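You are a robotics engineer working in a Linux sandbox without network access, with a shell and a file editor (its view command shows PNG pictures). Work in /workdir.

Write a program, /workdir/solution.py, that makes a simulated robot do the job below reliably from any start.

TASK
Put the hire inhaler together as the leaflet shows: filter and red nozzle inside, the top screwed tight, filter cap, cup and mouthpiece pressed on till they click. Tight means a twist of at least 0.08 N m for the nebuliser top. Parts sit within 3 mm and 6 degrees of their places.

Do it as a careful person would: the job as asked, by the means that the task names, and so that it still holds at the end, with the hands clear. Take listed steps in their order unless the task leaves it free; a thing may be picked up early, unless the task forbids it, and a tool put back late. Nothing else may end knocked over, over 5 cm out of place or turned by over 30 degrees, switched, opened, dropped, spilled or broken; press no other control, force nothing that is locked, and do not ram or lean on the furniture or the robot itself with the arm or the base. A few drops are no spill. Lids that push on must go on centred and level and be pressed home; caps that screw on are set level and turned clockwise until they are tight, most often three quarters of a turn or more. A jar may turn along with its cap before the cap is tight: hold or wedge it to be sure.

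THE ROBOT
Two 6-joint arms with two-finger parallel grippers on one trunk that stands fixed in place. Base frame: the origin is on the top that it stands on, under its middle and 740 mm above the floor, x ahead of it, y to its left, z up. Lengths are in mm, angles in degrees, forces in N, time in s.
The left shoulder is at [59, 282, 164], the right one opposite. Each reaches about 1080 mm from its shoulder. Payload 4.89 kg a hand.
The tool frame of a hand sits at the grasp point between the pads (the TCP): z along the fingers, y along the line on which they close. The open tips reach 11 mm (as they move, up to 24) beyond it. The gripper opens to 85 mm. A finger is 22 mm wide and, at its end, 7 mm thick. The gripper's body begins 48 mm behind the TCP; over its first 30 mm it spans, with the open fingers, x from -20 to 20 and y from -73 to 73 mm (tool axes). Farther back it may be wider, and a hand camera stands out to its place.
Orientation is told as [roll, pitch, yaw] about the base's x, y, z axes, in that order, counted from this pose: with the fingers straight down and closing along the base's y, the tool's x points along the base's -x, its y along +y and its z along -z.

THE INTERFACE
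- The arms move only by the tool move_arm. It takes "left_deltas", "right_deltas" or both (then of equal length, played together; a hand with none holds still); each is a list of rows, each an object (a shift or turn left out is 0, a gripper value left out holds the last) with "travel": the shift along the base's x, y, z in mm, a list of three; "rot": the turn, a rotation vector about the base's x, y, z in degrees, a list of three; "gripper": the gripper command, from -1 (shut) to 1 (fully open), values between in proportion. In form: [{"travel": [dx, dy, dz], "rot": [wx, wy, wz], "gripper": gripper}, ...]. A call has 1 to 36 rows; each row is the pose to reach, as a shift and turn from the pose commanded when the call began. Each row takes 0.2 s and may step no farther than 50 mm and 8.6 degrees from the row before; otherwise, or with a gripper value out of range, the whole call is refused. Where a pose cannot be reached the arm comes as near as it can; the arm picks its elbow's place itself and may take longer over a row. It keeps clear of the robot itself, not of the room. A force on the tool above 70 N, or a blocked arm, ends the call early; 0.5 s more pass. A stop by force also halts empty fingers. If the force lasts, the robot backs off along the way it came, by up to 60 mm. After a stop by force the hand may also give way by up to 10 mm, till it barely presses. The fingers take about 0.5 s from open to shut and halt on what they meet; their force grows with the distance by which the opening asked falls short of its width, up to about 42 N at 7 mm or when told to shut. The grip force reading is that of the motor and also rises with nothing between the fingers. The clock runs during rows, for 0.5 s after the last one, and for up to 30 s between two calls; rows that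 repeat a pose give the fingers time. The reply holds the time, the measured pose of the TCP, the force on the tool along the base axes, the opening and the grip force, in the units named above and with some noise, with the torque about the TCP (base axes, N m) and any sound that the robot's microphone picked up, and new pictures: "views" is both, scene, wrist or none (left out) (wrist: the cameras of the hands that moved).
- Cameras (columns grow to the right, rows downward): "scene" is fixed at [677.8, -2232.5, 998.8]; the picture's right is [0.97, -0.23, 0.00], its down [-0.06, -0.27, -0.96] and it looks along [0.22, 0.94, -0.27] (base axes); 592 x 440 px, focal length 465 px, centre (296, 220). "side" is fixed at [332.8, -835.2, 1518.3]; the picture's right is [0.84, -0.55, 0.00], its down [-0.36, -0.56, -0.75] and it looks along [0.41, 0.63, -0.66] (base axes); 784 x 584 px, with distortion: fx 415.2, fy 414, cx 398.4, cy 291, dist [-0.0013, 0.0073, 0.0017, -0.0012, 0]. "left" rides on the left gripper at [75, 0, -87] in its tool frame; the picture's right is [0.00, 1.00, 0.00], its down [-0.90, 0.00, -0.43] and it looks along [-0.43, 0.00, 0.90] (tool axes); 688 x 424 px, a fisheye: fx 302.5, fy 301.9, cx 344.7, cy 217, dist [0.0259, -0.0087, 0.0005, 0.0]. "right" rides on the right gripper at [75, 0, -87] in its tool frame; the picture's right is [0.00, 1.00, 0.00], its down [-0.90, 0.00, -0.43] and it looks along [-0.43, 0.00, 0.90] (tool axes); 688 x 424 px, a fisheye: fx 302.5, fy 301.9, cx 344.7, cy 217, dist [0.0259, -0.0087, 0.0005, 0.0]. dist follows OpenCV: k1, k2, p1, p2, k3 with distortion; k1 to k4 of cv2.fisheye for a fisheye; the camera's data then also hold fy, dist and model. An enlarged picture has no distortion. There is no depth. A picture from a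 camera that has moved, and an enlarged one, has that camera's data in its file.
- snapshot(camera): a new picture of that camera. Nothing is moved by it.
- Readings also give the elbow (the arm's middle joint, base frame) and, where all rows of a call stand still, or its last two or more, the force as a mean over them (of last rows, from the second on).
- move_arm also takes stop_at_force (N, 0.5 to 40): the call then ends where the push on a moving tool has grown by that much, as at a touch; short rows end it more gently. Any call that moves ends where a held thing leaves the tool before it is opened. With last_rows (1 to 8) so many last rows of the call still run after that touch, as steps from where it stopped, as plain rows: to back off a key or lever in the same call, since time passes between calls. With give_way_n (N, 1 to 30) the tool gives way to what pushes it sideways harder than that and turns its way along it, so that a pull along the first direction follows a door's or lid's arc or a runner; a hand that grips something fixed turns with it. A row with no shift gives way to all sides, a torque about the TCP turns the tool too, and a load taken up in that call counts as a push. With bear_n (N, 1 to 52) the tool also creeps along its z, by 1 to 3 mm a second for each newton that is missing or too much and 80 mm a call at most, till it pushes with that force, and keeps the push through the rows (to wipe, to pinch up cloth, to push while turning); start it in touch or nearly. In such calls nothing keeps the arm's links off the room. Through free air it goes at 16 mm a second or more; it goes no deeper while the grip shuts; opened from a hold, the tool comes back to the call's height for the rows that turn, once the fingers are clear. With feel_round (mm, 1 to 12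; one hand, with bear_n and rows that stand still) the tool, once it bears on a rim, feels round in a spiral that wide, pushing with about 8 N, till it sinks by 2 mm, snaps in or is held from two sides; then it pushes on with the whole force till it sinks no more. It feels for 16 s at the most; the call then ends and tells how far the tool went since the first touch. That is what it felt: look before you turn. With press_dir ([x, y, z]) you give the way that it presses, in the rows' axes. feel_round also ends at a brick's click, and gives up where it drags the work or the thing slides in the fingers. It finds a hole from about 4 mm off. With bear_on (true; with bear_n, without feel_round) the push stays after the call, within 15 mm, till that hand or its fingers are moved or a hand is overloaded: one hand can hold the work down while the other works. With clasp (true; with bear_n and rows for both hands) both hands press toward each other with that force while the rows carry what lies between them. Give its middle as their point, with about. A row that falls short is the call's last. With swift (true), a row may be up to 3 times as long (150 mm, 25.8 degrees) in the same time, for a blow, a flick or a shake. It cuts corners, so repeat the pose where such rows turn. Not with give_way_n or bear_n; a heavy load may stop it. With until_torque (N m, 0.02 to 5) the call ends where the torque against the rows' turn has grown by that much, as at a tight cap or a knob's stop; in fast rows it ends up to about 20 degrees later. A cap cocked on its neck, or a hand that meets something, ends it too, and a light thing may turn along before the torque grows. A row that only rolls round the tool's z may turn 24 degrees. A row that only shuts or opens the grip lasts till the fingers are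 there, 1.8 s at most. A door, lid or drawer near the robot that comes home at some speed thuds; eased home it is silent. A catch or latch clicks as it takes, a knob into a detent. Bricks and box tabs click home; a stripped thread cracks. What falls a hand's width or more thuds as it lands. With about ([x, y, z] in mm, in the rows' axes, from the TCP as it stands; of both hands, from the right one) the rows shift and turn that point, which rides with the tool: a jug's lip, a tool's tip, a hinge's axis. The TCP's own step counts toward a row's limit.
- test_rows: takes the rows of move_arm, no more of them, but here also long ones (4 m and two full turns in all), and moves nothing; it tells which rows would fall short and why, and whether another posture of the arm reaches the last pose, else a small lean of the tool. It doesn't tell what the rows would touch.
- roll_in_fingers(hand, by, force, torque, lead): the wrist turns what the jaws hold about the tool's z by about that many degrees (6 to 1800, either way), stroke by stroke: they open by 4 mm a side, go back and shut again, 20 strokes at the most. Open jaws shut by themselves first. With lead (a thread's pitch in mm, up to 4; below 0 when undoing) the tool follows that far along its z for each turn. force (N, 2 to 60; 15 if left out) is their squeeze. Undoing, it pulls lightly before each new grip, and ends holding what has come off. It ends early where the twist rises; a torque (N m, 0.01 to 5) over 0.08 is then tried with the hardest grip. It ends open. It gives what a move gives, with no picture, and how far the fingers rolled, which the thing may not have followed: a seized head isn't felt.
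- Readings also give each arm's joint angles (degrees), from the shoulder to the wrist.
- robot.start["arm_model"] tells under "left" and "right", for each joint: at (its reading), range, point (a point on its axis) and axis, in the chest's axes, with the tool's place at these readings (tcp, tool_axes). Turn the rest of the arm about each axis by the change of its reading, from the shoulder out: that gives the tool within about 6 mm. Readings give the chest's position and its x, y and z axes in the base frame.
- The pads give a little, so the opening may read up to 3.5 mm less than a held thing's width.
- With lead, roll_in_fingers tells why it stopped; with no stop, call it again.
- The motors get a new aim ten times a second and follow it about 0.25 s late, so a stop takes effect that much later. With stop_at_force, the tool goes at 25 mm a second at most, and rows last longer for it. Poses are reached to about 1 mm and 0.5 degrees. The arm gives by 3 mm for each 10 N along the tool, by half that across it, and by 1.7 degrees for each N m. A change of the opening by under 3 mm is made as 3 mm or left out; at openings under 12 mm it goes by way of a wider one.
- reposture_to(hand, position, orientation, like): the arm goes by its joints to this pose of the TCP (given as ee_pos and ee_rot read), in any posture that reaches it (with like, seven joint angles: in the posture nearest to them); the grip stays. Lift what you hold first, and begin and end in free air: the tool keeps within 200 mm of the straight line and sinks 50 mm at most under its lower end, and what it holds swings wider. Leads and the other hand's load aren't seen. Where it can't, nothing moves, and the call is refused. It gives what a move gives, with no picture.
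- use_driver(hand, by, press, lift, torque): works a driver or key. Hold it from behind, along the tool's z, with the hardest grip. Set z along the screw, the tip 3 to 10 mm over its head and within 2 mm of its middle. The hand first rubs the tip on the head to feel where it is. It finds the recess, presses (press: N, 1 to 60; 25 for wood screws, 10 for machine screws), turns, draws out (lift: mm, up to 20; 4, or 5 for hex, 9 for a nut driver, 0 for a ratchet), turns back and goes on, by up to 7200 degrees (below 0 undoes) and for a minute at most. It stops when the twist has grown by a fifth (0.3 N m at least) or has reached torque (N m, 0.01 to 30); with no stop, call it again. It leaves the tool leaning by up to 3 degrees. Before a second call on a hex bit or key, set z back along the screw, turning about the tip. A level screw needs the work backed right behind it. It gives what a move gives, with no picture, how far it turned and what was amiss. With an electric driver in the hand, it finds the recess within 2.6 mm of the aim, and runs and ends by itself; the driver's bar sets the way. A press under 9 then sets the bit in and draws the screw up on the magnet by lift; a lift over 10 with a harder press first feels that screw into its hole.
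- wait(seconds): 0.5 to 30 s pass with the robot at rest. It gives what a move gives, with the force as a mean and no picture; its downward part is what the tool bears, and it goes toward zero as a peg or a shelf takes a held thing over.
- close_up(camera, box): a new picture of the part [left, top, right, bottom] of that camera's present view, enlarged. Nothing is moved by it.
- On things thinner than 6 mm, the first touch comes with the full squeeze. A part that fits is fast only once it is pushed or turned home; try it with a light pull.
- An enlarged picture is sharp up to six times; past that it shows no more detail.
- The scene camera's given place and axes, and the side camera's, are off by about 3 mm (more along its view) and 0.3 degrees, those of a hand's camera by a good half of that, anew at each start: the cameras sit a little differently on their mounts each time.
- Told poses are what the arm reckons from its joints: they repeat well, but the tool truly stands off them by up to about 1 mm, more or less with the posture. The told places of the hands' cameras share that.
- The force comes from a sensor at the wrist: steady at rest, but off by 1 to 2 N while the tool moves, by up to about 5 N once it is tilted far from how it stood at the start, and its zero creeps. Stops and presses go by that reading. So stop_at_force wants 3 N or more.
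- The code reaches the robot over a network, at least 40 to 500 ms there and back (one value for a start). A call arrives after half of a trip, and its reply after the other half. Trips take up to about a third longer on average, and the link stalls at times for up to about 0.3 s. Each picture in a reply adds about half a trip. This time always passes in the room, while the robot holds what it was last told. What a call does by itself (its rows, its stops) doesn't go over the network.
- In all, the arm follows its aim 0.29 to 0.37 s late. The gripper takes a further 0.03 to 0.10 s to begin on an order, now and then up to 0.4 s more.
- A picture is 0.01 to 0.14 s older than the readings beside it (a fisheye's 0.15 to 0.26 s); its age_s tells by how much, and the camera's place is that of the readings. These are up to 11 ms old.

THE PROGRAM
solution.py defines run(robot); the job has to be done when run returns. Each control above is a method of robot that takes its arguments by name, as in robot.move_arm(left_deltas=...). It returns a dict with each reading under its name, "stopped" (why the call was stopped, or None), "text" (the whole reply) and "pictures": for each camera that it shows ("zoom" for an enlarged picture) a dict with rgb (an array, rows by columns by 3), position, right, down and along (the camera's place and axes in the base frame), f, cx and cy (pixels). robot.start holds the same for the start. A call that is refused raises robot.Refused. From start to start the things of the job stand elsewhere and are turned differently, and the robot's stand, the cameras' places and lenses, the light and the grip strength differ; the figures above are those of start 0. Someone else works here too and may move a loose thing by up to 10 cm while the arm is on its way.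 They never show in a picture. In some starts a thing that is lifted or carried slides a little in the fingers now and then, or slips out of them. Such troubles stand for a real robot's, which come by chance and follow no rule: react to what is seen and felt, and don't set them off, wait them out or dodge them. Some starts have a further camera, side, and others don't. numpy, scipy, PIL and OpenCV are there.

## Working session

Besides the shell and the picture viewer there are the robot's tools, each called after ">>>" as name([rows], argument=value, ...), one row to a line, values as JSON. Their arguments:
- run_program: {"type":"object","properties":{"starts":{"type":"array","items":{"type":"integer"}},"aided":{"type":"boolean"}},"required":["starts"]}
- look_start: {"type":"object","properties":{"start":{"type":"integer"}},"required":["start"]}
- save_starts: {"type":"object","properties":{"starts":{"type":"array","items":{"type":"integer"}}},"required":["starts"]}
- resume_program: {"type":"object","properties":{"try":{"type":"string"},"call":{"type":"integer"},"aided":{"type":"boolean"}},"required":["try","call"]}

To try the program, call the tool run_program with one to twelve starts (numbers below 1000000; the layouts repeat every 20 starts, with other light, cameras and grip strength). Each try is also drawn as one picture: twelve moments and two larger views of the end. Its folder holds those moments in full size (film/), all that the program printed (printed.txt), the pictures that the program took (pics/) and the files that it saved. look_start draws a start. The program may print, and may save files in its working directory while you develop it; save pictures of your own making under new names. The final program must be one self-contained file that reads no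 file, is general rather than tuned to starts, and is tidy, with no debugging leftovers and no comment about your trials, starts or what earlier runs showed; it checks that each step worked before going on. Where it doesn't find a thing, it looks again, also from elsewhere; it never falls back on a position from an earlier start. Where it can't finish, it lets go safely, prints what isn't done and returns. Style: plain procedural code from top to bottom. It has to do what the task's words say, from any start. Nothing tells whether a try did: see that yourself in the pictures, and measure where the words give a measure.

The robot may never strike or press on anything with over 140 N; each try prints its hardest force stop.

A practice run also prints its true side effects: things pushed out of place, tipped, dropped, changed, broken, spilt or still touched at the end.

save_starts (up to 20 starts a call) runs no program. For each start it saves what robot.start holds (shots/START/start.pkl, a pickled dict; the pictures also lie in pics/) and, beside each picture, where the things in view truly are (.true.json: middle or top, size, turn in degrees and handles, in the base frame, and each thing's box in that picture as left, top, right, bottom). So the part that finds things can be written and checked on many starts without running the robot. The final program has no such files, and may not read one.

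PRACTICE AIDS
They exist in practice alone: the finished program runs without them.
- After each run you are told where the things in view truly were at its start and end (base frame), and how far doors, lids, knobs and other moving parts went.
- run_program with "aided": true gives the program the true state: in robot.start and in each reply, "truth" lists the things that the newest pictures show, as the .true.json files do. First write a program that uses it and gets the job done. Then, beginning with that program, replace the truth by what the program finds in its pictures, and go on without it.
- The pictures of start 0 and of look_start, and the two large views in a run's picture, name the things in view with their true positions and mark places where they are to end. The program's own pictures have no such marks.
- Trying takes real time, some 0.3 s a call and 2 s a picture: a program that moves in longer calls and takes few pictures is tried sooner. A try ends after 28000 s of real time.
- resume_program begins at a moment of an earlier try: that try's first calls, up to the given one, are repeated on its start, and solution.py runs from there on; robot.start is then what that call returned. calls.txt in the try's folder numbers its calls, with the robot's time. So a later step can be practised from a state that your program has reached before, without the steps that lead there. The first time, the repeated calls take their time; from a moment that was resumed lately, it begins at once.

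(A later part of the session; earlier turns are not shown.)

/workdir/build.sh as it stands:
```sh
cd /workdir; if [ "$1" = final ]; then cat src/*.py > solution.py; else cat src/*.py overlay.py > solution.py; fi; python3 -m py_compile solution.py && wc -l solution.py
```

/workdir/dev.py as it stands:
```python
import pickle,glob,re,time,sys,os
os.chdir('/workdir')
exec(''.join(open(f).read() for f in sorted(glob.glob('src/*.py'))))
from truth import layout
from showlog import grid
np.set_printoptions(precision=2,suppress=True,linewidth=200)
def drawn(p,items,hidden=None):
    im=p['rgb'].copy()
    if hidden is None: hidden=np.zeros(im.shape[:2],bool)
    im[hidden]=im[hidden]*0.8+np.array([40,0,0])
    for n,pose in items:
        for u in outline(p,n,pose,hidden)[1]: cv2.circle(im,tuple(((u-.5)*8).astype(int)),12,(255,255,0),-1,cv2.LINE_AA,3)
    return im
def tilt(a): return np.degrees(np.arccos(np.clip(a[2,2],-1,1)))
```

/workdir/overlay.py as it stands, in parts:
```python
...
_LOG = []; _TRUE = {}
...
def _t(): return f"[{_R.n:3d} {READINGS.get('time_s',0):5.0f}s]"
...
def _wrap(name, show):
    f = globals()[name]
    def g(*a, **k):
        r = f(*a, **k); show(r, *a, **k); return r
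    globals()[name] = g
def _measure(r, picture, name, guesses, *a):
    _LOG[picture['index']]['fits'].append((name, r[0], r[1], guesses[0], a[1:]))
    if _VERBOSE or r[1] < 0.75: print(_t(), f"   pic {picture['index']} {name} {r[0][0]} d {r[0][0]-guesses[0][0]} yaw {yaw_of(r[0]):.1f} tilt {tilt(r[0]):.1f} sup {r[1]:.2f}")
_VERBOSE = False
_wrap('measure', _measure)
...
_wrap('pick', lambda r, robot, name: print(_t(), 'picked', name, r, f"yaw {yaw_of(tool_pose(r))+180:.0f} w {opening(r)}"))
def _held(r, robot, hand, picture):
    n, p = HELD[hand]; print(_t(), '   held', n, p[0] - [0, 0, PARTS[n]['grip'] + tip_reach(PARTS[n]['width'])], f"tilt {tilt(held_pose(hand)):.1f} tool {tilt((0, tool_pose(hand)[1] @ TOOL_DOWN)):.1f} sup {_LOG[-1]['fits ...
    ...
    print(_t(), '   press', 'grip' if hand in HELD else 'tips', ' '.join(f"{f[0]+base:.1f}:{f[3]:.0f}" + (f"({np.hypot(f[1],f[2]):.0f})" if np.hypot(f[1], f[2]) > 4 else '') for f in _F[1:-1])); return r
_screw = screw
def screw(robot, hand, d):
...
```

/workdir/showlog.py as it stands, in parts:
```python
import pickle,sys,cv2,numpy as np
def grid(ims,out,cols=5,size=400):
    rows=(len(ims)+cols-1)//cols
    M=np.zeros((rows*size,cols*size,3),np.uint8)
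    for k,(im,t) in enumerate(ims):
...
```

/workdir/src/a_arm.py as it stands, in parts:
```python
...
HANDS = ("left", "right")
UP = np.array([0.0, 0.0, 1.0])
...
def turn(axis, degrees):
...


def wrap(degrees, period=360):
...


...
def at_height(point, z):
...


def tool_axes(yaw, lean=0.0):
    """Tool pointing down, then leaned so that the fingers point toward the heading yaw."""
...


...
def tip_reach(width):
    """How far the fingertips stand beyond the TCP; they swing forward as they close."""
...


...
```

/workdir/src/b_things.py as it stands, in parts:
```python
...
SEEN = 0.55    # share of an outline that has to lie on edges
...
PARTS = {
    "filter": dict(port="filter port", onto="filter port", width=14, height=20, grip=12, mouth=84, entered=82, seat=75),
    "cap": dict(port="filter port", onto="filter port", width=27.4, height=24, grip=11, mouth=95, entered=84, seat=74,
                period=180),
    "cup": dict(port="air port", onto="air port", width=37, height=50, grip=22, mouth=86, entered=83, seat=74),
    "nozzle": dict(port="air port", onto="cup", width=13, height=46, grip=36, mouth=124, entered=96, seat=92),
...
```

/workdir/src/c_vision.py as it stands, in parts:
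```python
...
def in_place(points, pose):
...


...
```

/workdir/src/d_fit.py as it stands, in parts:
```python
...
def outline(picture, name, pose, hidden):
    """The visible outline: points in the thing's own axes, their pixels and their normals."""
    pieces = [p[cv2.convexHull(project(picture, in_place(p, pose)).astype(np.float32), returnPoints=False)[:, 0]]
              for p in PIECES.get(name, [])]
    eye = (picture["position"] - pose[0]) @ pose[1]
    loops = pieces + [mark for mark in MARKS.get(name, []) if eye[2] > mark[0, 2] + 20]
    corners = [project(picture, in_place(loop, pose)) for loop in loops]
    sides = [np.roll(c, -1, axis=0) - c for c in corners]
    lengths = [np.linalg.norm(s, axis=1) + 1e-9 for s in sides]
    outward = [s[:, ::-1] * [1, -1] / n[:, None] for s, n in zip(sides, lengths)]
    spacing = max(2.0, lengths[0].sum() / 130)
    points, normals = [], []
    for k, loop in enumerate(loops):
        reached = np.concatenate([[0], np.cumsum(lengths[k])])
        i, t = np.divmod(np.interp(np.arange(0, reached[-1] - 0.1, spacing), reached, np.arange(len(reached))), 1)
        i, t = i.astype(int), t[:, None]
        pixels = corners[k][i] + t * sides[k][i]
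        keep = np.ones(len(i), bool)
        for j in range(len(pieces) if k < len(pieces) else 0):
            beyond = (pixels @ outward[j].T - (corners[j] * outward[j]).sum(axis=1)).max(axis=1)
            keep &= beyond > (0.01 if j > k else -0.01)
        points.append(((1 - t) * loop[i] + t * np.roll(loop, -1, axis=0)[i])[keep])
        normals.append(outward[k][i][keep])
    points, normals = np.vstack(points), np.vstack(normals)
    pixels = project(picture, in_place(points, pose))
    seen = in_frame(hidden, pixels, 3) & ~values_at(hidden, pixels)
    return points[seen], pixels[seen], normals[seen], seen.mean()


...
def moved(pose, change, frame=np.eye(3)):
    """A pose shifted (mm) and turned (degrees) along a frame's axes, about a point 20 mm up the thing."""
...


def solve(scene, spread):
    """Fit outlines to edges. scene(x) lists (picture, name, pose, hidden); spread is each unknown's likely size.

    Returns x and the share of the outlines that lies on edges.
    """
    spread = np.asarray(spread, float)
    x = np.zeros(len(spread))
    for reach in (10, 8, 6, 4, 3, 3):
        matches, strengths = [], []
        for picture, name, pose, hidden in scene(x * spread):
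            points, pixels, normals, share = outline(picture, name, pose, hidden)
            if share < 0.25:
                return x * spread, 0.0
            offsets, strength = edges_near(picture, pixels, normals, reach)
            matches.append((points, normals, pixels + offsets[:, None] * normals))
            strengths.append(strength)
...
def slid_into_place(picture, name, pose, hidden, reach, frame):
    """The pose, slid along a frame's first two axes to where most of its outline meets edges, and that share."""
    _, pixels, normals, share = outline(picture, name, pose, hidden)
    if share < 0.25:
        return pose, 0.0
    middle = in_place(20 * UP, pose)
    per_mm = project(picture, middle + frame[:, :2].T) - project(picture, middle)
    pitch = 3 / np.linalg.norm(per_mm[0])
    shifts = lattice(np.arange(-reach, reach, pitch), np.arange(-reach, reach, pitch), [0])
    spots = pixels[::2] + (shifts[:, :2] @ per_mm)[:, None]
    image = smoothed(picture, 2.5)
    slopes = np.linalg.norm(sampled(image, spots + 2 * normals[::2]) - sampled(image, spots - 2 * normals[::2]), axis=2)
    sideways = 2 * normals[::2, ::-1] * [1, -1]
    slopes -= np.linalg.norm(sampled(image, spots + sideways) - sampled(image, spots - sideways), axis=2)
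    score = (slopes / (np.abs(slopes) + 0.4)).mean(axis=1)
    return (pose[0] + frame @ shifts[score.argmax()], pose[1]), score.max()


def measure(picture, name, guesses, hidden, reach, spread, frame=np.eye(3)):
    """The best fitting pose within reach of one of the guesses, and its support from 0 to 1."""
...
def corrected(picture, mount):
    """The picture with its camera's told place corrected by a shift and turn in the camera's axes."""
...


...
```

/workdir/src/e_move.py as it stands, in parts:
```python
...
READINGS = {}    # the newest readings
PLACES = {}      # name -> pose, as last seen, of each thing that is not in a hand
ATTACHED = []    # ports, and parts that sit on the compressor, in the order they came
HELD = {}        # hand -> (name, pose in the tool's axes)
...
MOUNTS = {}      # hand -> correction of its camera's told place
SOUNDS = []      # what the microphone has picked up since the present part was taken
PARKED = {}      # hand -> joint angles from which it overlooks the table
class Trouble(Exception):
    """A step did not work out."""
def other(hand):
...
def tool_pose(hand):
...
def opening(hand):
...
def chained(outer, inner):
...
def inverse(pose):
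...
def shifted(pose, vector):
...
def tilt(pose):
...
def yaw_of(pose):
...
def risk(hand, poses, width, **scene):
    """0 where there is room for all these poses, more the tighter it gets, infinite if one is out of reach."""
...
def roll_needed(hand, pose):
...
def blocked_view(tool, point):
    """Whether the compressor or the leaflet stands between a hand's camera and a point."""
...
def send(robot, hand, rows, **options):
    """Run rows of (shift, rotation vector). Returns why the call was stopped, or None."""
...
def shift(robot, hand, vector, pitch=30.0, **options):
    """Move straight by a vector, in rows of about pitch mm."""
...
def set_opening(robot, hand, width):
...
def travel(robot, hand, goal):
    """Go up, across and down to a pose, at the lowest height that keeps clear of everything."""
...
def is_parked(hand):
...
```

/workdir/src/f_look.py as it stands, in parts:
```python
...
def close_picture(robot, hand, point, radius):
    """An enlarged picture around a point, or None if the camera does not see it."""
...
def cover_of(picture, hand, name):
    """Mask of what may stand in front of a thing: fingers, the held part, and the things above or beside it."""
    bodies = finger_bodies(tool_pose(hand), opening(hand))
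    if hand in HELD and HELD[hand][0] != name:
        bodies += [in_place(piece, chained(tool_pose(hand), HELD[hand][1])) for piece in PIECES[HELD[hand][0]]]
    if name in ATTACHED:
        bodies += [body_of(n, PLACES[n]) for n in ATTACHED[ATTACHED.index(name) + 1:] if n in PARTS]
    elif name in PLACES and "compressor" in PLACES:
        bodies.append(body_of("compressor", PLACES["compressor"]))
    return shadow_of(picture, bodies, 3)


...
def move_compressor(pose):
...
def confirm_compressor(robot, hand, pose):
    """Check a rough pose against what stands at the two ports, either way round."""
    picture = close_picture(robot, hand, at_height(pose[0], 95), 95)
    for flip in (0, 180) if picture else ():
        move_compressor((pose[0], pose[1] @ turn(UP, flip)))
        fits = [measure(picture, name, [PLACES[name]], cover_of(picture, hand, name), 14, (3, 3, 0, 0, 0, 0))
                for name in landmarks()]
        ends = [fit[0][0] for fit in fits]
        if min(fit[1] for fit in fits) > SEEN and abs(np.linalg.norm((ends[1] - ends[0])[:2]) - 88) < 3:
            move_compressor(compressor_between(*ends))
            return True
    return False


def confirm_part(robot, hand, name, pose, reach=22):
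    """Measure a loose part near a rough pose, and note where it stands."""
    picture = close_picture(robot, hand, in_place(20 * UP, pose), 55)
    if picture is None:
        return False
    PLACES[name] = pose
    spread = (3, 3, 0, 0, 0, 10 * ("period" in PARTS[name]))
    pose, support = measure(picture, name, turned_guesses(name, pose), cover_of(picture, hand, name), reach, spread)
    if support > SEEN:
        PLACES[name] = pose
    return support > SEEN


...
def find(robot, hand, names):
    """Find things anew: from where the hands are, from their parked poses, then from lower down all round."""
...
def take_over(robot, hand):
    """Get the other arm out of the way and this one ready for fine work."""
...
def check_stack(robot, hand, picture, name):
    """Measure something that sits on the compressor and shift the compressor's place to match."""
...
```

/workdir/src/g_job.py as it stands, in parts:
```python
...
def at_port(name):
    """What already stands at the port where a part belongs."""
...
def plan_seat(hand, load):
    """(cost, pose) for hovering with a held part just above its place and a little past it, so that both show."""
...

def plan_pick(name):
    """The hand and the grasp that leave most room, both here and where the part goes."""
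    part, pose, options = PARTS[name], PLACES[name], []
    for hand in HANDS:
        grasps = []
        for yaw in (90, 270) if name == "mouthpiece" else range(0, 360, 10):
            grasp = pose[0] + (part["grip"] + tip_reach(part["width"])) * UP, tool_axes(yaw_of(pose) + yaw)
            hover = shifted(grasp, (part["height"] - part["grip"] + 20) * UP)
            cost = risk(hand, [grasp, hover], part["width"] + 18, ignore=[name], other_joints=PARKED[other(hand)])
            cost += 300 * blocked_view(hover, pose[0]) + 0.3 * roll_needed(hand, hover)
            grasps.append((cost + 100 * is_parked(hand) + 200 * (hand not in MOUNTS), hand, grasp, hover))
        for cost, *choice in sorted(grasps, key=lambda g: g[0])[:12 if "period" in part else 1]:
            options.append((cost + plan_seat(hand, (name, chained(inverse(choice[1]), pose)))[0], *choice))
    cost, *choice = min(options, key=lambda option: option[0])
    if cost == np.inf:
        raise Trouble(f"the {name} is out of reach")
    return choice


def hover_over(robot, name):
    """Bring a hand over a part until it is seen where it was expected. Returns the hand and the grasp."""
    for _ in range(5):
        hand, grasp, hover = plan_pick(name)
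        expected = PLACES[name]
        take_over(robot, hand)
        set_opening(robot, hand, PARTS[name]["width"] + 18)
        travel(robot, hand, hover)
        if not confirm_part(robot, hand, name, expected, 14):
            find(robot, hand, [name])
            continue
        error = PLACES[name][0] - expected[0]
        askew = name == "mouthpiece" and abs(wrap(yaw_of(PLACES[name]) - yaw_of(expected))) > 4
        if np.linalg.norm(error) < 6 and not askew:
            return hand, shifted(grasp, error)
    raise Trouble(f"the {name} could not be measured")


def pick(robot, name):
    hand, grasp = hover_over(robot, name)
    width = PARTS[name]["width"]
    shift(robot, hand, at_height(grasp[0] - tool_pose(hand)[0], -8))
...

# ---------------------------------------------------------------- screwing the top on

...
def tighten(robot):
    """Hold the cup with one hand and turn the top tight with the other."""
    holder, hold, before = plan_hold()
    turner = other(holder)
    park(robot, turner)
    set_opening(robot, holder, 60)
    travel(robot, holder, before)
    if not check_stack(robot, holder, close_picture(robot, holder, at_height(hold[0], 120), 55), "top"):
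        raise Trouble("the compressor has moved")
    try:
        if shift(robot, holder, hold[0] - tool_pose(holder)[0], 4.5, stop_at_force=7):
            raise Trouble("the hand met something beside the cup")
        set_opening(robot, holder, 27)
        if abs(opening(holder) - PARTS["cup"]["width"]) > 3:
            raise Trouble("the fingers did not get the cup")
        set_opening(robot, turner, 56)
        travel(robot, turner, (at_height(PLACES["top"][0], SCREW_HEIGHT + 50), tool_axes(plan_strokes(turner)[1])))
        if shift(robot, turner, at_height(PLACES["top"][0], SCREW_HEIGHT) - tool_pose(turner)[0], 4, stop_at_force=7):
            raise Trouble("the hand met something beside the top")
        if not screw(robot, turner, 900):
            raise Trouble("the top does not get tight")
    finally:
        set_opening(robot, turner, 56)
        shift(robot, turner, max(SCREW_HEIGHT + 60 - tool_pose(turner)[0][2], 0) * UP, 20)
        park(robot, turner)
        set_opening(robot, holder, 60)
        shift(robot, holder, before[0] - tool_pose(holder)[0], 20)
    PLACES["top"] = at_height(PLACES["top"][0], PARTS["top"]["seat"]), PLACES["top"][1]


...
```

View /workdir/start0/pics/000_right.png

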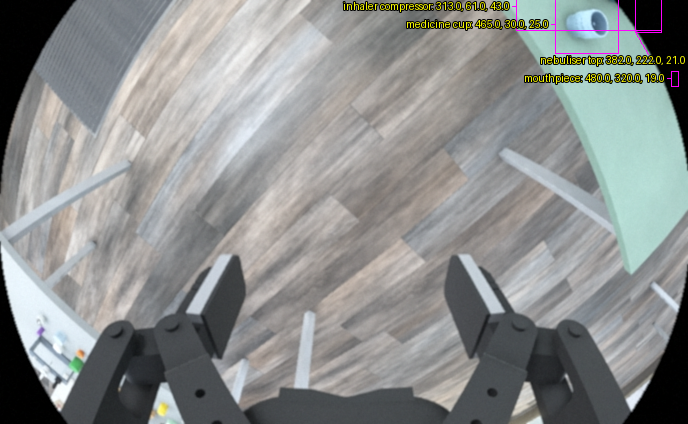

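```bash
cd /workdir && cat >> dev.py <<'EOF'
def load(run):
    L=pickle.load(open(glob.glob(f'runs/{run}*/log.pkl')[0],'rb'))
    return L
def pic(L,i):
    q=dict(L[i]); q['rgb']=cv2.imdecode(q['jpg'],1); 
    st=pickle.loads(q['state'])
    for k,v in st.items():
        g=globals()[k]; g.clear(); (g.extend if isinstance(g,list) else g.update)(v)
    if q['hand'] in MOUNTS: q=corrected(q,MOUNTS[q['hand']])
    return q
EOF
cat > v.py <<'EOF'
from dev import *
L=load(sys.argv[1]); idx=eval(sys.argv[2]); cols=int(sys.argv[3]) if len(sys.argv)>3 else 3; size=int(sys.argv[4]) if len(sys.argv)>4 else 520
ims=[]
for i in idx:
    p=pic(L,i)
    ims.append((drawn(p,[(f[0],f[1]) for f in p['fits']]) if len(sys.argv)<6 else p['rgb'],f"{i} c{p['call']} "+' '.join(f"{f[0]} {f[2]:.2f}" for f in p['fits'])))
grid(ims,'/tmp/m.png',cols,size)
EOF
python3 v.py 014 "[13,22,23,24,25,14]"
```

```text
(no output)
```

View /tmp/m.png

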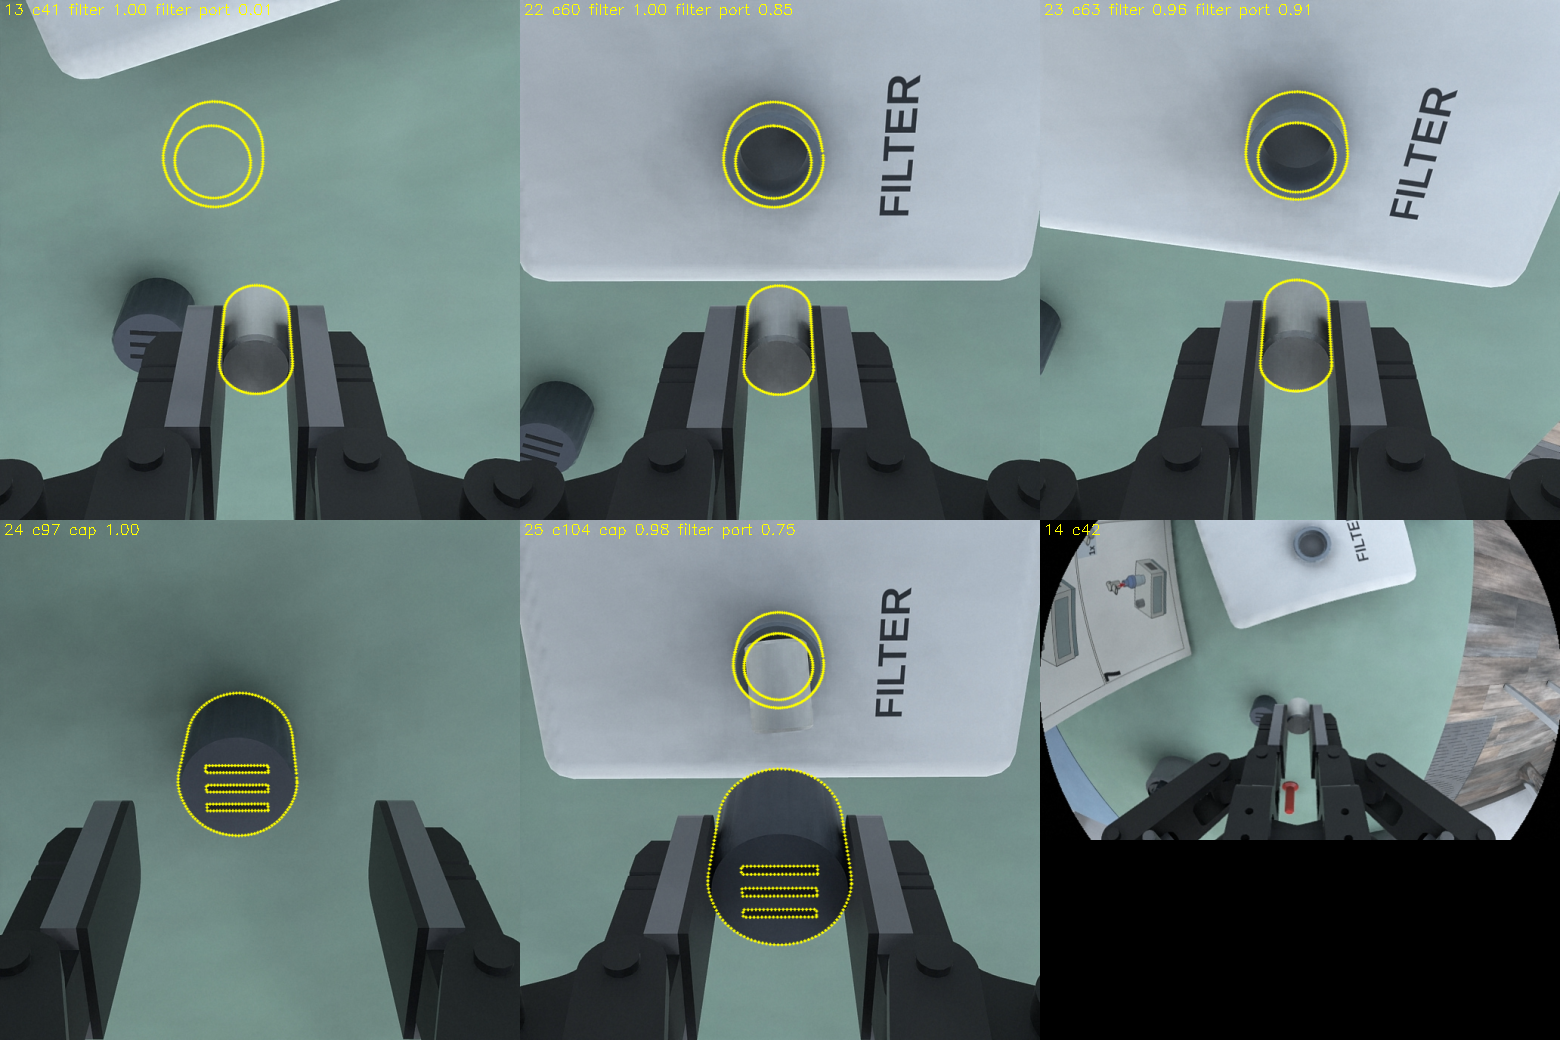

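```bash
cd /workdir && ls; grep -n "70)" *.py | head; grep -n "def tool_axes" -A4 *.py | head -30; cat runs/010_start0/printed.txt | cut -c1-200 | tail -60
```

```text
__pycache__
build.sh
chk_arm.py
dev.py
fit0.py
geo.py
geo2.py
last.sh
lib0.py
mont.py
overlay.py
pics
runs
shots
showlog.py
solution.py
src
start0
summ.py
t_fit.py
t_port.py
t_search.py
truth.py
v.py
solution.py:64:    links = [(SHOULDER - 130 * UP, SHOULDER + 20 * UP, 70), (SHOULDER, SHOULDER + 158 * side, 66),
solution.py:886:        for yaw in (90, 270) if name == "mouthpiece" else range(0, 360, 10):
solution.py:1069:            axes = tool_axes(yaw, 70)
solution.py:43:def tool_axes(yaw, lean=0.0):
solution.py-44-    """Tool pointing down, then leaned so that the fingers point toward the heading yaw."""
solution.py-45-    return turn(UP, yaw) @ turn([0, 1, 0], -lean) @ TOOL_DOWN
solution.py-46-
solution.py-47-
go right [389.2  48.6 123.4] [388.9, 48.6, 123.2] [0.7, -70.0, 139.4] None [19.7, 30.6, 0.0, 97.6, 73.9, 35.9, -149.5]
go right [338.8  90.9  99.4] [338.7, 90.9, 99.8] [-0.5, -70.2, 140.6] None [25.5, 30.8, 0.0, 103.0, 84.8, 31.1, -143.6]
in [338.7, 90.9, 99.8] [-0.5, -70.2, 140.6] F [1.6, 1.6, 0.1] M [-0.01, 0.04, 0.25] w 65.3 0.0 None ['stops so far: 2, the hardest at 106 N']
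grip 28 [339.2, 90.7, 100.0] [-0.5, -70.2, 140.5] F [1.8, 2.0, 0.5] M [-0.04, 0.06, 0.28] w 36.4 40.5 None ['stops so far: 2, the hardest at 106 N']
go left [331.6  96.9 230. ] [331.0, 97.0, 230.4] [0.0, -0.2, -14.9] None [31.5, -10.4, 0.0, 116.7, 106.4, 90.1, 16.6]
go left [331.6  96.9 144.5] [332.1, 96.7, 144.1] [0.0, 0.4, -14.9] None [31.4, -4.7, 0.0, 125.5, 120.5, 89.9, 16.5]
L [332.1, 96.7, 144.1] [0.0, 0.4, -14.9] F [0.5, 0.1, 0.1] M [-0.05, 0.08, -0.03] w 58.4 0.2 None ['stops so far: 2, the hardest at 106 N']
grip 0 [332.1, 96.5, 144.6] [-0.1, 0.3, -14.9] F [0.8, -0.1, 0.2] M [-0.04, 0.12, -0.02] w 42.8 41.6 None ['stops so far: 2, the hardest at 106 N']
L [332.1, 96.5, 144.6] [-0.1, 0.3, -14.9] F [0.8, -0.1, 0.2] M [-0.04, 0.12, -0.02] w 42.8 41.6 None ['stops so far: 2, the hardest at 106 N']
[('inhaler compressor', [313.0, 61.0, 43.0], 62.0, 0), ('air filter', [291.0, 19.0, 88.0], 19.0, 1), ('filter cap', [201.0, -12.0, 12.0], 38.0, 0), ('medicine cup', [332.0, 97.0, 99.0], 11.0, 0), ('ne
turn [332.1, 96.5, 144.6] [-0.1, 0.3, -16.6] F [1.1, 0.1, -0.4] M [-0.11, 0.12, 0.15] w 43.2 41.4 None ['stops so far: 2, the hardest at 106 N']
      R [1.0, 1.5, 1.2] [-0.04, 0.06, 0.18]
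turn [332.1, 96.5, 144.6] [-0.1, 0.2, -17.8] F [0.7, -0.6, -0.5] M [-0.05, 0.11, 0.76] w 42.8 41.9 None ['stops so far: 2, the hardest at 106 N']
      R [-0.3, 1.4, 0.2] [-0.08, 0.02, -0.43]
[('inhaler compressor', [313.0, 61.0, 43.0], 62.0, 0), ('air filter', [291.0, 19.0, 88.0], 19.0, 1), ('filter cap', [201.0, -12.0, 12.0], 38.0, 0), ('medicine cup', [332.0, 97.0, 99.0], 9.0, 0), ('neb
grip 60 [332.1, 96.6, 143.7] [-0.1, 0.2, -19.0] F [0.4, 0.0, 0.0] M [-0.04, 0.03, -0.01] w 60.1 0.0 None ['stops so far: 2, the hardest at 106 N']
[('inhaler compressor', [313.0, 61.0, 43.0], 62.0, 0), ('air filter', [291.0, 19.0, 88.0], 19.0, 1), ('filter cap', [201.0, -12.0, 12.0], 38.0, 0), ('medicine cup', [332.0, 97.0, 99.0], 11.0, 0), ('ne
go left [331.6  96.9 330. ] [331.5, 97.4, 330.8] [-0.1, 0.2, -19.0] None [31.3, -12.5, 0.0, 103.3, 90.7, 89.8, 12.2]
```

```bash
cd /workdir && tail -25 runs/014_start0/printed.txt | cut -c1-220; sed -n 1,60p runs/014_start0/calls.txt | cut -c1-160
```

```text
  File "solution.py", line 771, in find_in_view
    found = any(confirm_compressor(robot, hand, pose) for hand in nearest)
  File "solution.py", line 771, in <genexpr>
    found = any(confirm_compressor(robot, hand, pose) for hand in nearest)
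                ~~~~~~~~~~~~~~~~~~^^^^^^^^^^^^^^^^^^^
  File "solution.py", line 736, in confirm_compressor
    fits = [measure(picture, name, [PLACES[name]], cover_of(picture, hand, name), 14, (3, 3, 0, 0, 0, 0))
            ~~~~~~~^^^^^^^^^^^^^^^^^^^^^^^^^^^^^^^^^^^^^^^^^^^^^^^^^^^^^^^^^^^^^^^^^^^^^^^^^^^^^^^^^^^^^^
  File "solution.py", line 1200, in g
    r = f(*a, **k); show(r, *a, **k); return r
  File "solution.py", line 442, in measure
    slid = sorted((slid_into_place(picture, name, guess, hidden, reach, frame) for guess in guesses), key=lambda s: -s[1])
  File "solution.py", line 442, in <genexpr>
    slid = sorted((slid_into_place(picture, name, guess, hidden, reach, frame) for guess in guesses), key=lambda s: -s[1])
                   ~~~~~~~~~~~~~~~^^^^^^^^^^^^^^^^^^^^^^^^^^^^^^^^^^^^^^^^^^^^
  File "solution.py", line 433, in slid_into_place
    slopes = np.linalg.norm(sampled(image, spots + 2 * normals[::2]) - sampled(image, spots - 2 * normals[::2]), axis=2)
                            ~~~~~~~^^^^^^^^^^^^^^^^^^^^^^^^^^^^^^^^^
  File "solution.py", line 372, in sampled
    return cv2.remap(image, (pixels - 0.5).astype(np.float32), None, cv2.INTER_LINEAR, borderMode=cv2.BORDER_REPLICATE)
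           ~~~~~~~~~^^^^^^^^^^^^^^^^^^^^^^^^^^^^^^^^^^^^^^^^^^^^^^^^^^^^^^^^^^^^^^^^^^^^^^^^^^^^^^^^^^^^^^^^^^^^^^^^^^^
cv2.error: OpenCV(4.12.0) /io/opencv/modules/imgproc/src/imgwarp.cpp:1703: error: (-215:Assertion failed) !_map1.empty() in function 'remap'


[209   296s] END cpu 15 real 425
1 5.1 s move_arm
2 6.4 s move_arm
3 11.5 s move_arm
4 13.3 s move_arm
5 13.6 s snapshot
6 14.0 s snapshot
7 15.9 s wait
8 16.1 s close_up
9 18.1 s wait
10 18.4 s close_up
11 20.1 s wait
12 20.4 s close_up
13 22.1 s wait
14 22.4 s close_up
15 24.7 s wait
16 25.0 s close_up
17 26.9 s wait
18 27.2 s close_up
19 29.1 s wait
20 29.4 s close_up
21 34.5 s move_arm
22 35.8 s wait
23 36.1 s close_up
24 40.7 s move_arm
25 42.0 s wait
26 42.2 s close_up
27 47.0 s move_arm
28 48.3 s wait
29 48.6 s close_up
30 50.6 s move_arm
31 55.8 s move_arm
32 57.9 s move_arm
33 59.2 s wait
34 59.5 s close_up
35 61.0 s move_arm
36 63.4 s move_arm
37 65.1 s move_arm
38 66.8 s move_arm
39 69.5 s move_arm
40 70.8 s wait
41 71.0 s close_up
42 71.6 s snapshot
43 72.0 s snapshot
44 73.8 s wait
45 75.1 s wait
46 75.4 s close_up
47 77.0 s wait
48 78.3 s wait
49 78.5 s close_up
50 80.0 s wait
51 81.3 s wait
52 81.6 s close_up
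53 86.6 s move_arm
54 87.0 s snapshot
55 87.4 s snapshot
56 89.3 s wait
57 89.5 s close_up
58 94.6 s move_arm
59 95.8 s wait
60 96.1 s close_up
```

```bash
cd /workdir && python3 - <<'EOF'
import re
def sub(f,a,b):
    s=open(f).read(); assert s.count(a)==1,(f,a,s.count(a)); open(f,'w').write(s.replace(a,b))
sub('src/d_fit.py','normals[seen], seen.mean()','normals[seen], seen.sum() / max(len(seen), 30)')
sub('src/d_fit.py','''def solve(scene, spread):
    """Fit outlines to edges. scene(x) lists (picture, name, pose, hidden); spread is each unknown's likely size.
''','''def solve(scene, spread, start=0.0):
    """Fit outlines to edges. scene(x) lists (picture, name, pose, hidden); spread is each unknown's likely size.
''')
sub('src/d_fit.py','    x = np.zeros(len(spread))\n','    x = start / np.maximum(spread, 1e-9)\n')
sub('src/d_fit.py','''    pitch = 3 / np.linalg.norm(per_mm[0])''','''    pitch = np.clip(3 / np.linalg.norm(per_mm[0]), reach / 80, reach / 2)''')
sub('src/f_look.py','''    picture = close_picture(robot, hand, at_height(pose[0], 95), 95)
''','''    picture, before = close_picture(robot, hand, at_height(pose[0], 95), 95), PLACES["compressor"]
''')
sub('src/f_look.py','''            return True
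    return False


def confirm_part''','''            return True
    move_compressor(before)
    return False


def confirm_part''')
sub('src/f_look.py','''    PLACES[name] = pose
    spread = (3, 3, 0, 0, 0, 10''','''    spread = (3, 3, 0, 0, 0, 10''')
sub('src/f_look.py','''    elif name in PLACES and "compressor" in PLACES:''','''    elif hand not in HELD or HELD[hand][0] != name:''')
s=open('src/g_job.py').read()
a=s.index('def plan_pick'); b=s.index('# ---------------------------------------------------------------- screwing')
s=s[:a]+'''def plan_pick(name):
    """The hand and the grasp that leave most room, both here and where the part goes."""
    part, pose, options = PARTS[name], PLACES[name], []
    for hand in HANDS:
        grasps = []
        for yaw in (90, 270) if name == "mouthpiece" else range(0, 360, 10):
            grasp = pose[0] + (part["grip"] + tip_reach(part["width"])) * UP, tool_axes(yaw_of(pose) + yaw)
            hover = at_height(grasp[0], 115), grasp[1]
            cost = risk(hand, [grasp, hover], part["width"] + 18, ignore=[name], other_joints=PARKED[other(hand)])
            cost += 300 * blocked_view(hover, pose[0]) + 0.3 * roll_needed(hand, hover)
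            grasps.append((cost + 100 * is_parked(hand) + 200 * (hand not in MOUNTS), hand, grasp, hover))
        for cost, *choice in sorted(grasps, key=lambda g: g[0])[:12 if "period" in part else 1]:
            options.append((cost + plan_seat(hand, (name, chained(inverse(choice[1]), pose)))[0], *choice))
    cost, *choice = min(options, key=lambda option: option[0])
    if cost == np.inf:
        raise Trouble(f"the {name} is out of reach")
    return choice


def hover_over(robot, name):
    """Bring a hand over a part until it is seen where it was expected. Returns the hand and the grasp."""
    for _ in range(5):
        hand, grasp, hover = plan_pick(name)
        expected = PLACES[name]
        take_over(robot, hand)
        set_opening(robot, hand, PARTS[name]["width"] + 18)
        travel(robot, hand, hover)
        if not confirm_part(robot, hand, name, expected, 14):
            find(robot, hand, [name])
            continue
        error = PLACES[name][0] - expected[0]
        askew = name == "mouthpiece" and abs(wrap(yaw_of(PLACES[name]) - yaw_of(expected))) > 4
        if np.linalg.norm(error) < 7 and not askew:
            return hand, shifted(grasp, error)
    raise Trouble(f"the {name} could not be measured")


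def pick(robot, name):
    hand, grasp = hover_over(robot, name)
    width = PARTS[name]["width"]
    way = grasp[0] - tool_pose(hand)[0]
    rows = [(at_height(way, 0) + way[2] * t * UP, (0, 0, 0)) for t in np.linspace(0.1, 1, 20)]
    if send(robot, hand, rows + rows[-1:], stop_at_force=6):
        raise Trouble(f"the fingers met something beside the {name}")
    set_opening(robot, hand, 0)
    if abs(opening(hand) - width) > 2.5:
        set_opening(robot, hand, width + 18)
        raise Trouble(f"the fingers did not get the {name}")
    HELD[hand] = name, chained(inverse(tool_pose(hand)), PLACES.pop(name))
    SOUNDS.clear()
    picture = close_picture(robot, hand, in_place(20 * UP, held_pose(hand)), 40)
    refit_held(hand, picture, (2, 2, 0.2, 0.2, 0.5, 3), [np.zeros(6)])
    shift(robot, hand, 25 * UP, 10)
    return hand


def refit_held(hand, picture, spread, starts):
    """Fit the held part's outline, preferring the least change in the fingers. Returns that change, or None."""
    name, expected, frame = HELD[hand][0], held_pose(hand), tool_pose(hand)[1]
    hidden, fits = cover_of(picture, hand, name), []
    for start in starts:
        change, support = solve(lambda x: [(picture, name, moved(expected, x, frame), hidden)], spread, start)
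        fits.append((support - 0.01 * np.sum((change / spread) ** 2), change))
    support, change = max(fits, key=lambda fit: fit[0])
    if support < SEEN:
        return None
    HELD[hand] = name, chained(inverse(tool_pose(hand)), moved(expected, change, frame))
    return change


def measure_held(robot, hand, picture):
    """Measure how the part sits between the pads; it may have slid or swung."""
    before = HELD[hand]
    change = refit_held(hand, picture, (0.3, 0.3, 0.7, 0.2, 0.7, 2), [np.zeros(6)])
    if change is None or np.linalg.norm(change[:3]) > 1:
        HELD[hand] = before
        starts = [np.array([0, 0, z, 0, swing, 0]) for z in (0, 3, 6, 9) for swing in (0, -8, 8, -16, 16)]
        if refit_held(hand, picture, (1, 0.3, 5, 0.3, 6, 3), starts) is None:
            raise Trouble(f"the {before[0]} could not be made out in the fingers")


def held_pose(hand):
    return chained(tool_pose(hand), HELD[hand][1])


def clicked():
    return any("snap" in sound or "click" in sound for sound in SOUNDS)


def bear(robot, hand, force, **options):
    """Push down with a force. Returns the height that the TCP gets to."""
    send(robot, hand, [((0, 0, 0), (0, 0, 0))] * 6, bear_n=force, press_dir=[0, 0, -1], **options)
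    return tool_pose(hand)[0][2]


def set_in(robot, hand):
    """Carry the held part to its place, line it up, start it in and let go."""
    name = HELD[hand][0]
    part = PARTS[name]
    for _ in range(6):
        travel(robot, hand, plan_seat(hand, HELD[hand])[1])
        target = at_height(PLACES[part["port"]][0], part["mouth"])
        picture = close_picture(robot, hand, (target + in_place(part["height"] * UP, held_pose(hand))) / 2, 48)
        measure_held(robot, hand, picture)
        twist = wrap(yaw_of(held_pose(hand)) - yaw_of(PLACES["compressor"]), part["period"]) if "period" in part else 0
        if not check_stack(robot, hand, picture, part["onto"]) or tilt(held_pose(hand)) > 2 or abs(twist) > 2.5:
            continue
        for above in (7, 3):
            shift(robot, hand, at_height(PLACES[part["port"]][0], part["mouth"] + above) - held_pose(hand)[0])
        shift(robot, hand, (part["seat"] - 2 - held_pose(hand)[0][2]) * UP, 1.5, stop_at_force=4)
        bear(robot, hand, 6 if name in ("nozzle", "top") else 18)
        if held_pose(hand)[0][2] > part["entered"]:
            bear(robot, hand, 12, feel_round=4)
        foot = held_pose(hand)[0][2]
        if foot < part["entered"]:
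            PLACES[name] = at_height(PLACES[part["port"]][0], foot), turn(UP, yaw_of(held_pose(hand)))
            ATTACHED.append(name)
            del HELD[hand]
            set_opening(robot, hand, part["width"] + 14)
            return
        shift(robot, hand, (part["mouth"] + 10 - foot) * UP, 8)
    raise Trouble(f"the {name} would not go in")


def over_stack(robot, hand, height, width):
    """Stand the hand upright over the newest part, with the TCP at a height, turned as little as there is room for."""
    name = ATTACHED[-1]
    poses = [(at_height(PLACES[name][0], height), tool_axes(yaw_of(tool_pose(hand)) + yaw)) for yaw in range(0, 360, 10)]
    travel(robot, hand, min(poses, key=lambda p: risk(hand, [p], width, ignore=at_port(name)) + roll_needed(hand, p)))


def press_home(robot, hand, name):
    """Press a part down with the fingertips, on its rim if it is the cup, and feel how high it then stands."""
    part = PARTS[name]
    width = 22 if name == "cup" else 0
    home = part["seat"] + part["height"] + tip_reach(width)
    must_click = name in ("cap", "cup", "mouthpiece")
    above = PLACES[name][0][2] - part["seat"] + 8
    shift(robot, hand, max(home + above - tool_pose(hand)[0][2], 0) * UP, 15)
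    over_stack(robot, hand, home + above, width)
    set_opening(robot, hand, width)
    shift(robot, hand, -(above + 3) * UP, 1.5, stop_at_force=4)
    for force in (10, 25, 38, 52)[must_click:]:
        height = bear(robot, hand, force)
        if height < home + 1.2 and (clicked() or not must_click):
            break
    shift(robot, hand, 25 * UP)
    if abs(height - home) > 1.8 or must_click and not clicked():
        raise Trouble(f"the {name} has not gone home")
    PLACES[name] = at_height(PLACES[name][0], part["seat"]), PLACES[name][1]
    shift(robot, hand, -30 * at_height(tool_pose(hand)[1][:, 0], 0))
    picture = close_picture(robot, hand, in_place(part["height"] / 2 * UP, PLACES[name]), 45)
    measure(picture, name, [PLACES[name]], cover_of(picture, hand, name), 3, (1, 1, 0.5, 0, 0, 5 * ("period" in part)))


'''+s[b:]
open('src/g_job.py','w').write(s)
sub('src/g_job.py','''    if not check_stack(robot, holder, close_picture(robot, holder, at_height(hold[0], 120), 55), "top"):
        raise Trouble("the compressor has moved")
''','''    close_picture(robot, holder, at_height(hold[0], 120), 55)
''')
s=open('overlay.py').read()
a=s.index('def _held'); b=s.index('_screw = screw')
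s=s[:a]+'''def _held(r, hand, picture, spread, starts):
    n, p = HELD[hand]; _LOG[picture['index']]['fits'].append((n, held_pose(hand), _S[-1], None, None))
    print(_t(), f"   pic {picture['index']} held", n, 'loose' * (len(starts) > 1), r, 'at', held_pose(hand)[0], f"tilt {tilt(held_pose(hand)):.1f} sup {max(_S[-len(starts):]):.2f}")
_S = []
_wrap('solve', lambda r, *a: _S.append(r[1]))
_wrap('refit_held', _held)
_F = []
_wrap('send', lambda r, robot, hand, rows, **k: _F.append((tool_pose(hand)[0][2], *READINGS[hand + '_wrist_force'], READINGS[hand + '_moment'][2], r)))
def _bear(r, robot, hand, force, **k):
    base = (held_pose(hand)[0][2] - tool_pose(hand)[0][2]) if hand in HELD else -tip_reach(opening(hand)) - PARTS[ATTACHED[-1]]['height']
    print(_t(), '   bear', force, k, 'grip' if hand in HELD else 'tips', ' '.join(f"{f[0]+base:.1f}:{f[3]:.0f}({np.hypot(f[1],f[2]):.0f})" for f in _F[-2:]), _F[-1][5] or '')
    if _VERBOSE: print(READINGS['text'])
_wrap('bear', _bear)
'''+s[b:]
s=s.replace("if _VERBOSE or r[1] < 0.75:","if _VERBOSE or r[1] < 0.75 or name in ATTACHED and name in PARTS:")
open('overlay.py','w').write(s)
EOF
sed -i 's/^_VERBOSE = False/_VERBOSE = True/' overlay.py; sh build.sh
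```

```text
1246 solution.py
```

>>> run_program(starts=[0], aided=true)

```text
start 0: the program ran to its end; ended at 525 s after 267 calls; force stops 0; side effects: none; picture: runs/015_start0/film.png
truly, at the start (base frame, mm): inhaler compressor middle [313.0, 61.0, 43.0], turned 63.0 degrees; air filter middle [263.0, -152.0, 10.0], turned 19.0 degrees; nozzle insert middle [113.0, -125.0, 23.0], turned 41.0 degrees; filter cap middle [201.0, -12.0, 12.0], turned 38.0 degrees; medicine cup middle [465.0, 30.0, 25.0], turned 15.0 degrees; nebuliser top middle [382.0, 222.0, 21.0], turned 64.0 degrees; mouthpiece middle [480.0, 320.0, 19.0], turned 76.0 degrees; leaflet middle [271.0, 305.0, 133.0], turned 47.0 degrees
truly, at the end (base frame, mm): inhaler compressor middle [313.0, 61.0, 43.0], turned 63.0 degrees; air filter middle [291.0, 18.0, 84.0], turned 31.0 degrees; nozzle insert middle [332.0, 97.0, 115.0], turned 42.0 degrees; filter cap middle [291.0, 19.0, 86.0], turned 63.0 degrees; medicine cup middle [331.0, 97.0, 99.0], turned 27.0 degrees; nebuliser top middle [331.0, 97.0, 137.0], turned -115.0 degrees; mouthpiece middle [339.0, 93.0, 161.0], turned 63.0 degrees
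ight_moment: [-0.17, 0.01, -0.01]
right_width: 27.9
right_finger_force: 42.0
right_joint angles: [49.2, 14.4, 0.0, 98.1, 112.6, 90.1, -103.5]
right_elbow: [124.1, -335.0, 575.9]
right joints allow a turn about the tool's z of: [270.0, -70.0]
chest position: [-0.0, 0.0, 164.0]
chest axes: [[1.0, 0.0, 0.0002], [0.0, 1.0, 0.0001], [-0.0002, -0.0001, 1.0]]
[260   508s]       TRUE mouthpiece (338.0, 93.0, 167.0, 63.0, 2)
[261   511s]       TRUE mouthpiece (339.0, 93.0, 165.0, 63.0, 1)
[261   513s]    bear 25 {} tips 147.7:1(0) 146.0:24(1) 
time_s: 513.0
left_ee_pos: [230.7, 262.5, 607.6]
left_ee_rot: [-0.3, -4.9, -87.6]
left_wrist_force: [0.6, 0.0, -0.9]
left_mean force: [0.47, -0.01, -0.87]
left_moment: [0.0, 0.09, 0.01]
left_width: 56.0
left_finger_force: 0.1
left_joint angles: [0.9, -25.0, 0.0, 65.2, 40.1, 85.1, -86.8]
left_elbow: [-120.1, 416.0, 549.2]
right_ee_pos: [331.9, 97.1, 206.9]
right_ee_rot: [-0.4, 0.3, 152.7]
right_wrist_force: [0.7, -0.8, 24.4]
right_mean force: [0.81, -0.8, 19.6]
right_moment: [-0.13, -0.02, -0.03]
right_width: 0.0
right_finger_force: 31.8
right_joint angles: [49.1, 13.2, 0.0, 96.1, 109.8, 90.2, -103.6]
right_elbow: [118.0, -342.1, 578.0]
right joints allow a turn about the tool's z of: [270.0, -70.0]
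chest position: [-0.0, 0.0, 164.0]
chest axes: [[1.0, 0.0, 0.0003], [0.0, 1.0, 0.0001], [-0.0003, -0.0001, 1.0]]
[262   513s]       TRUE mouthpiece (339.0, 93.0, 161.0, 63.0, 0)
[262   513s]    ** move_arm ['heard: snap'] None
[262   515s]    bear 38 {} tips 146.0:24(1) 141.7:37(6) 
time_s: 515.1
left_ee_pos: [230.6, 262.5, 607.7]
left_ee_rot: [-0.3, -4.9, -87.6]
left_wrist_force: [0.5, 0.0, -0.8]
left_mean force: [0.47, -0.01, -0.87]
left_moment: [0.0, 0.08, 0.0]
left_width: 56.0
left_finger_force: 0.0
left_joint angles: [0.9, -25.0, 0.0, 65.2, 40.1, 85.1, -86.8]
left_elbow: [-120.1, 416.0, 549.2]
right_ee_pos: [332.0, 97.1, 202.6]
right_ee_rot: [-0.4, 0.2, 152.7]
right_wrist_force: [-1.9, -6.2, 37.3]
right_mean force: [-0.89, -4.33, 33.23]
right_moment: [-0.23, 0.09, 0.01]
right_width: 0.0
right_finger_force: 31.5
right_joint angles: [49.0, 13.4, 0.0, 96.5, 110.4, 90.1, -103.7]
right_elbow: [118.9, -341.1, 577.3]
right joints allow a turn about the tool's z of: [270.0, -70.0]
chest position: [-0.0, 0.0, 164.0]
chest axes: [[1.0, 0.0, 0.0004], [0.0, 1.0, 0.0001], [-0.0004, -0.0001, 1.0]]
heard: snap
[266   519s]    pic 43 mouthpiece [330.8  96.5 143. ] d [ 0.2 -0.3  0.5] yaw 62.9 tilt 0.0 sup 0.84
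[267   524s] END cpu 15 real 706
```

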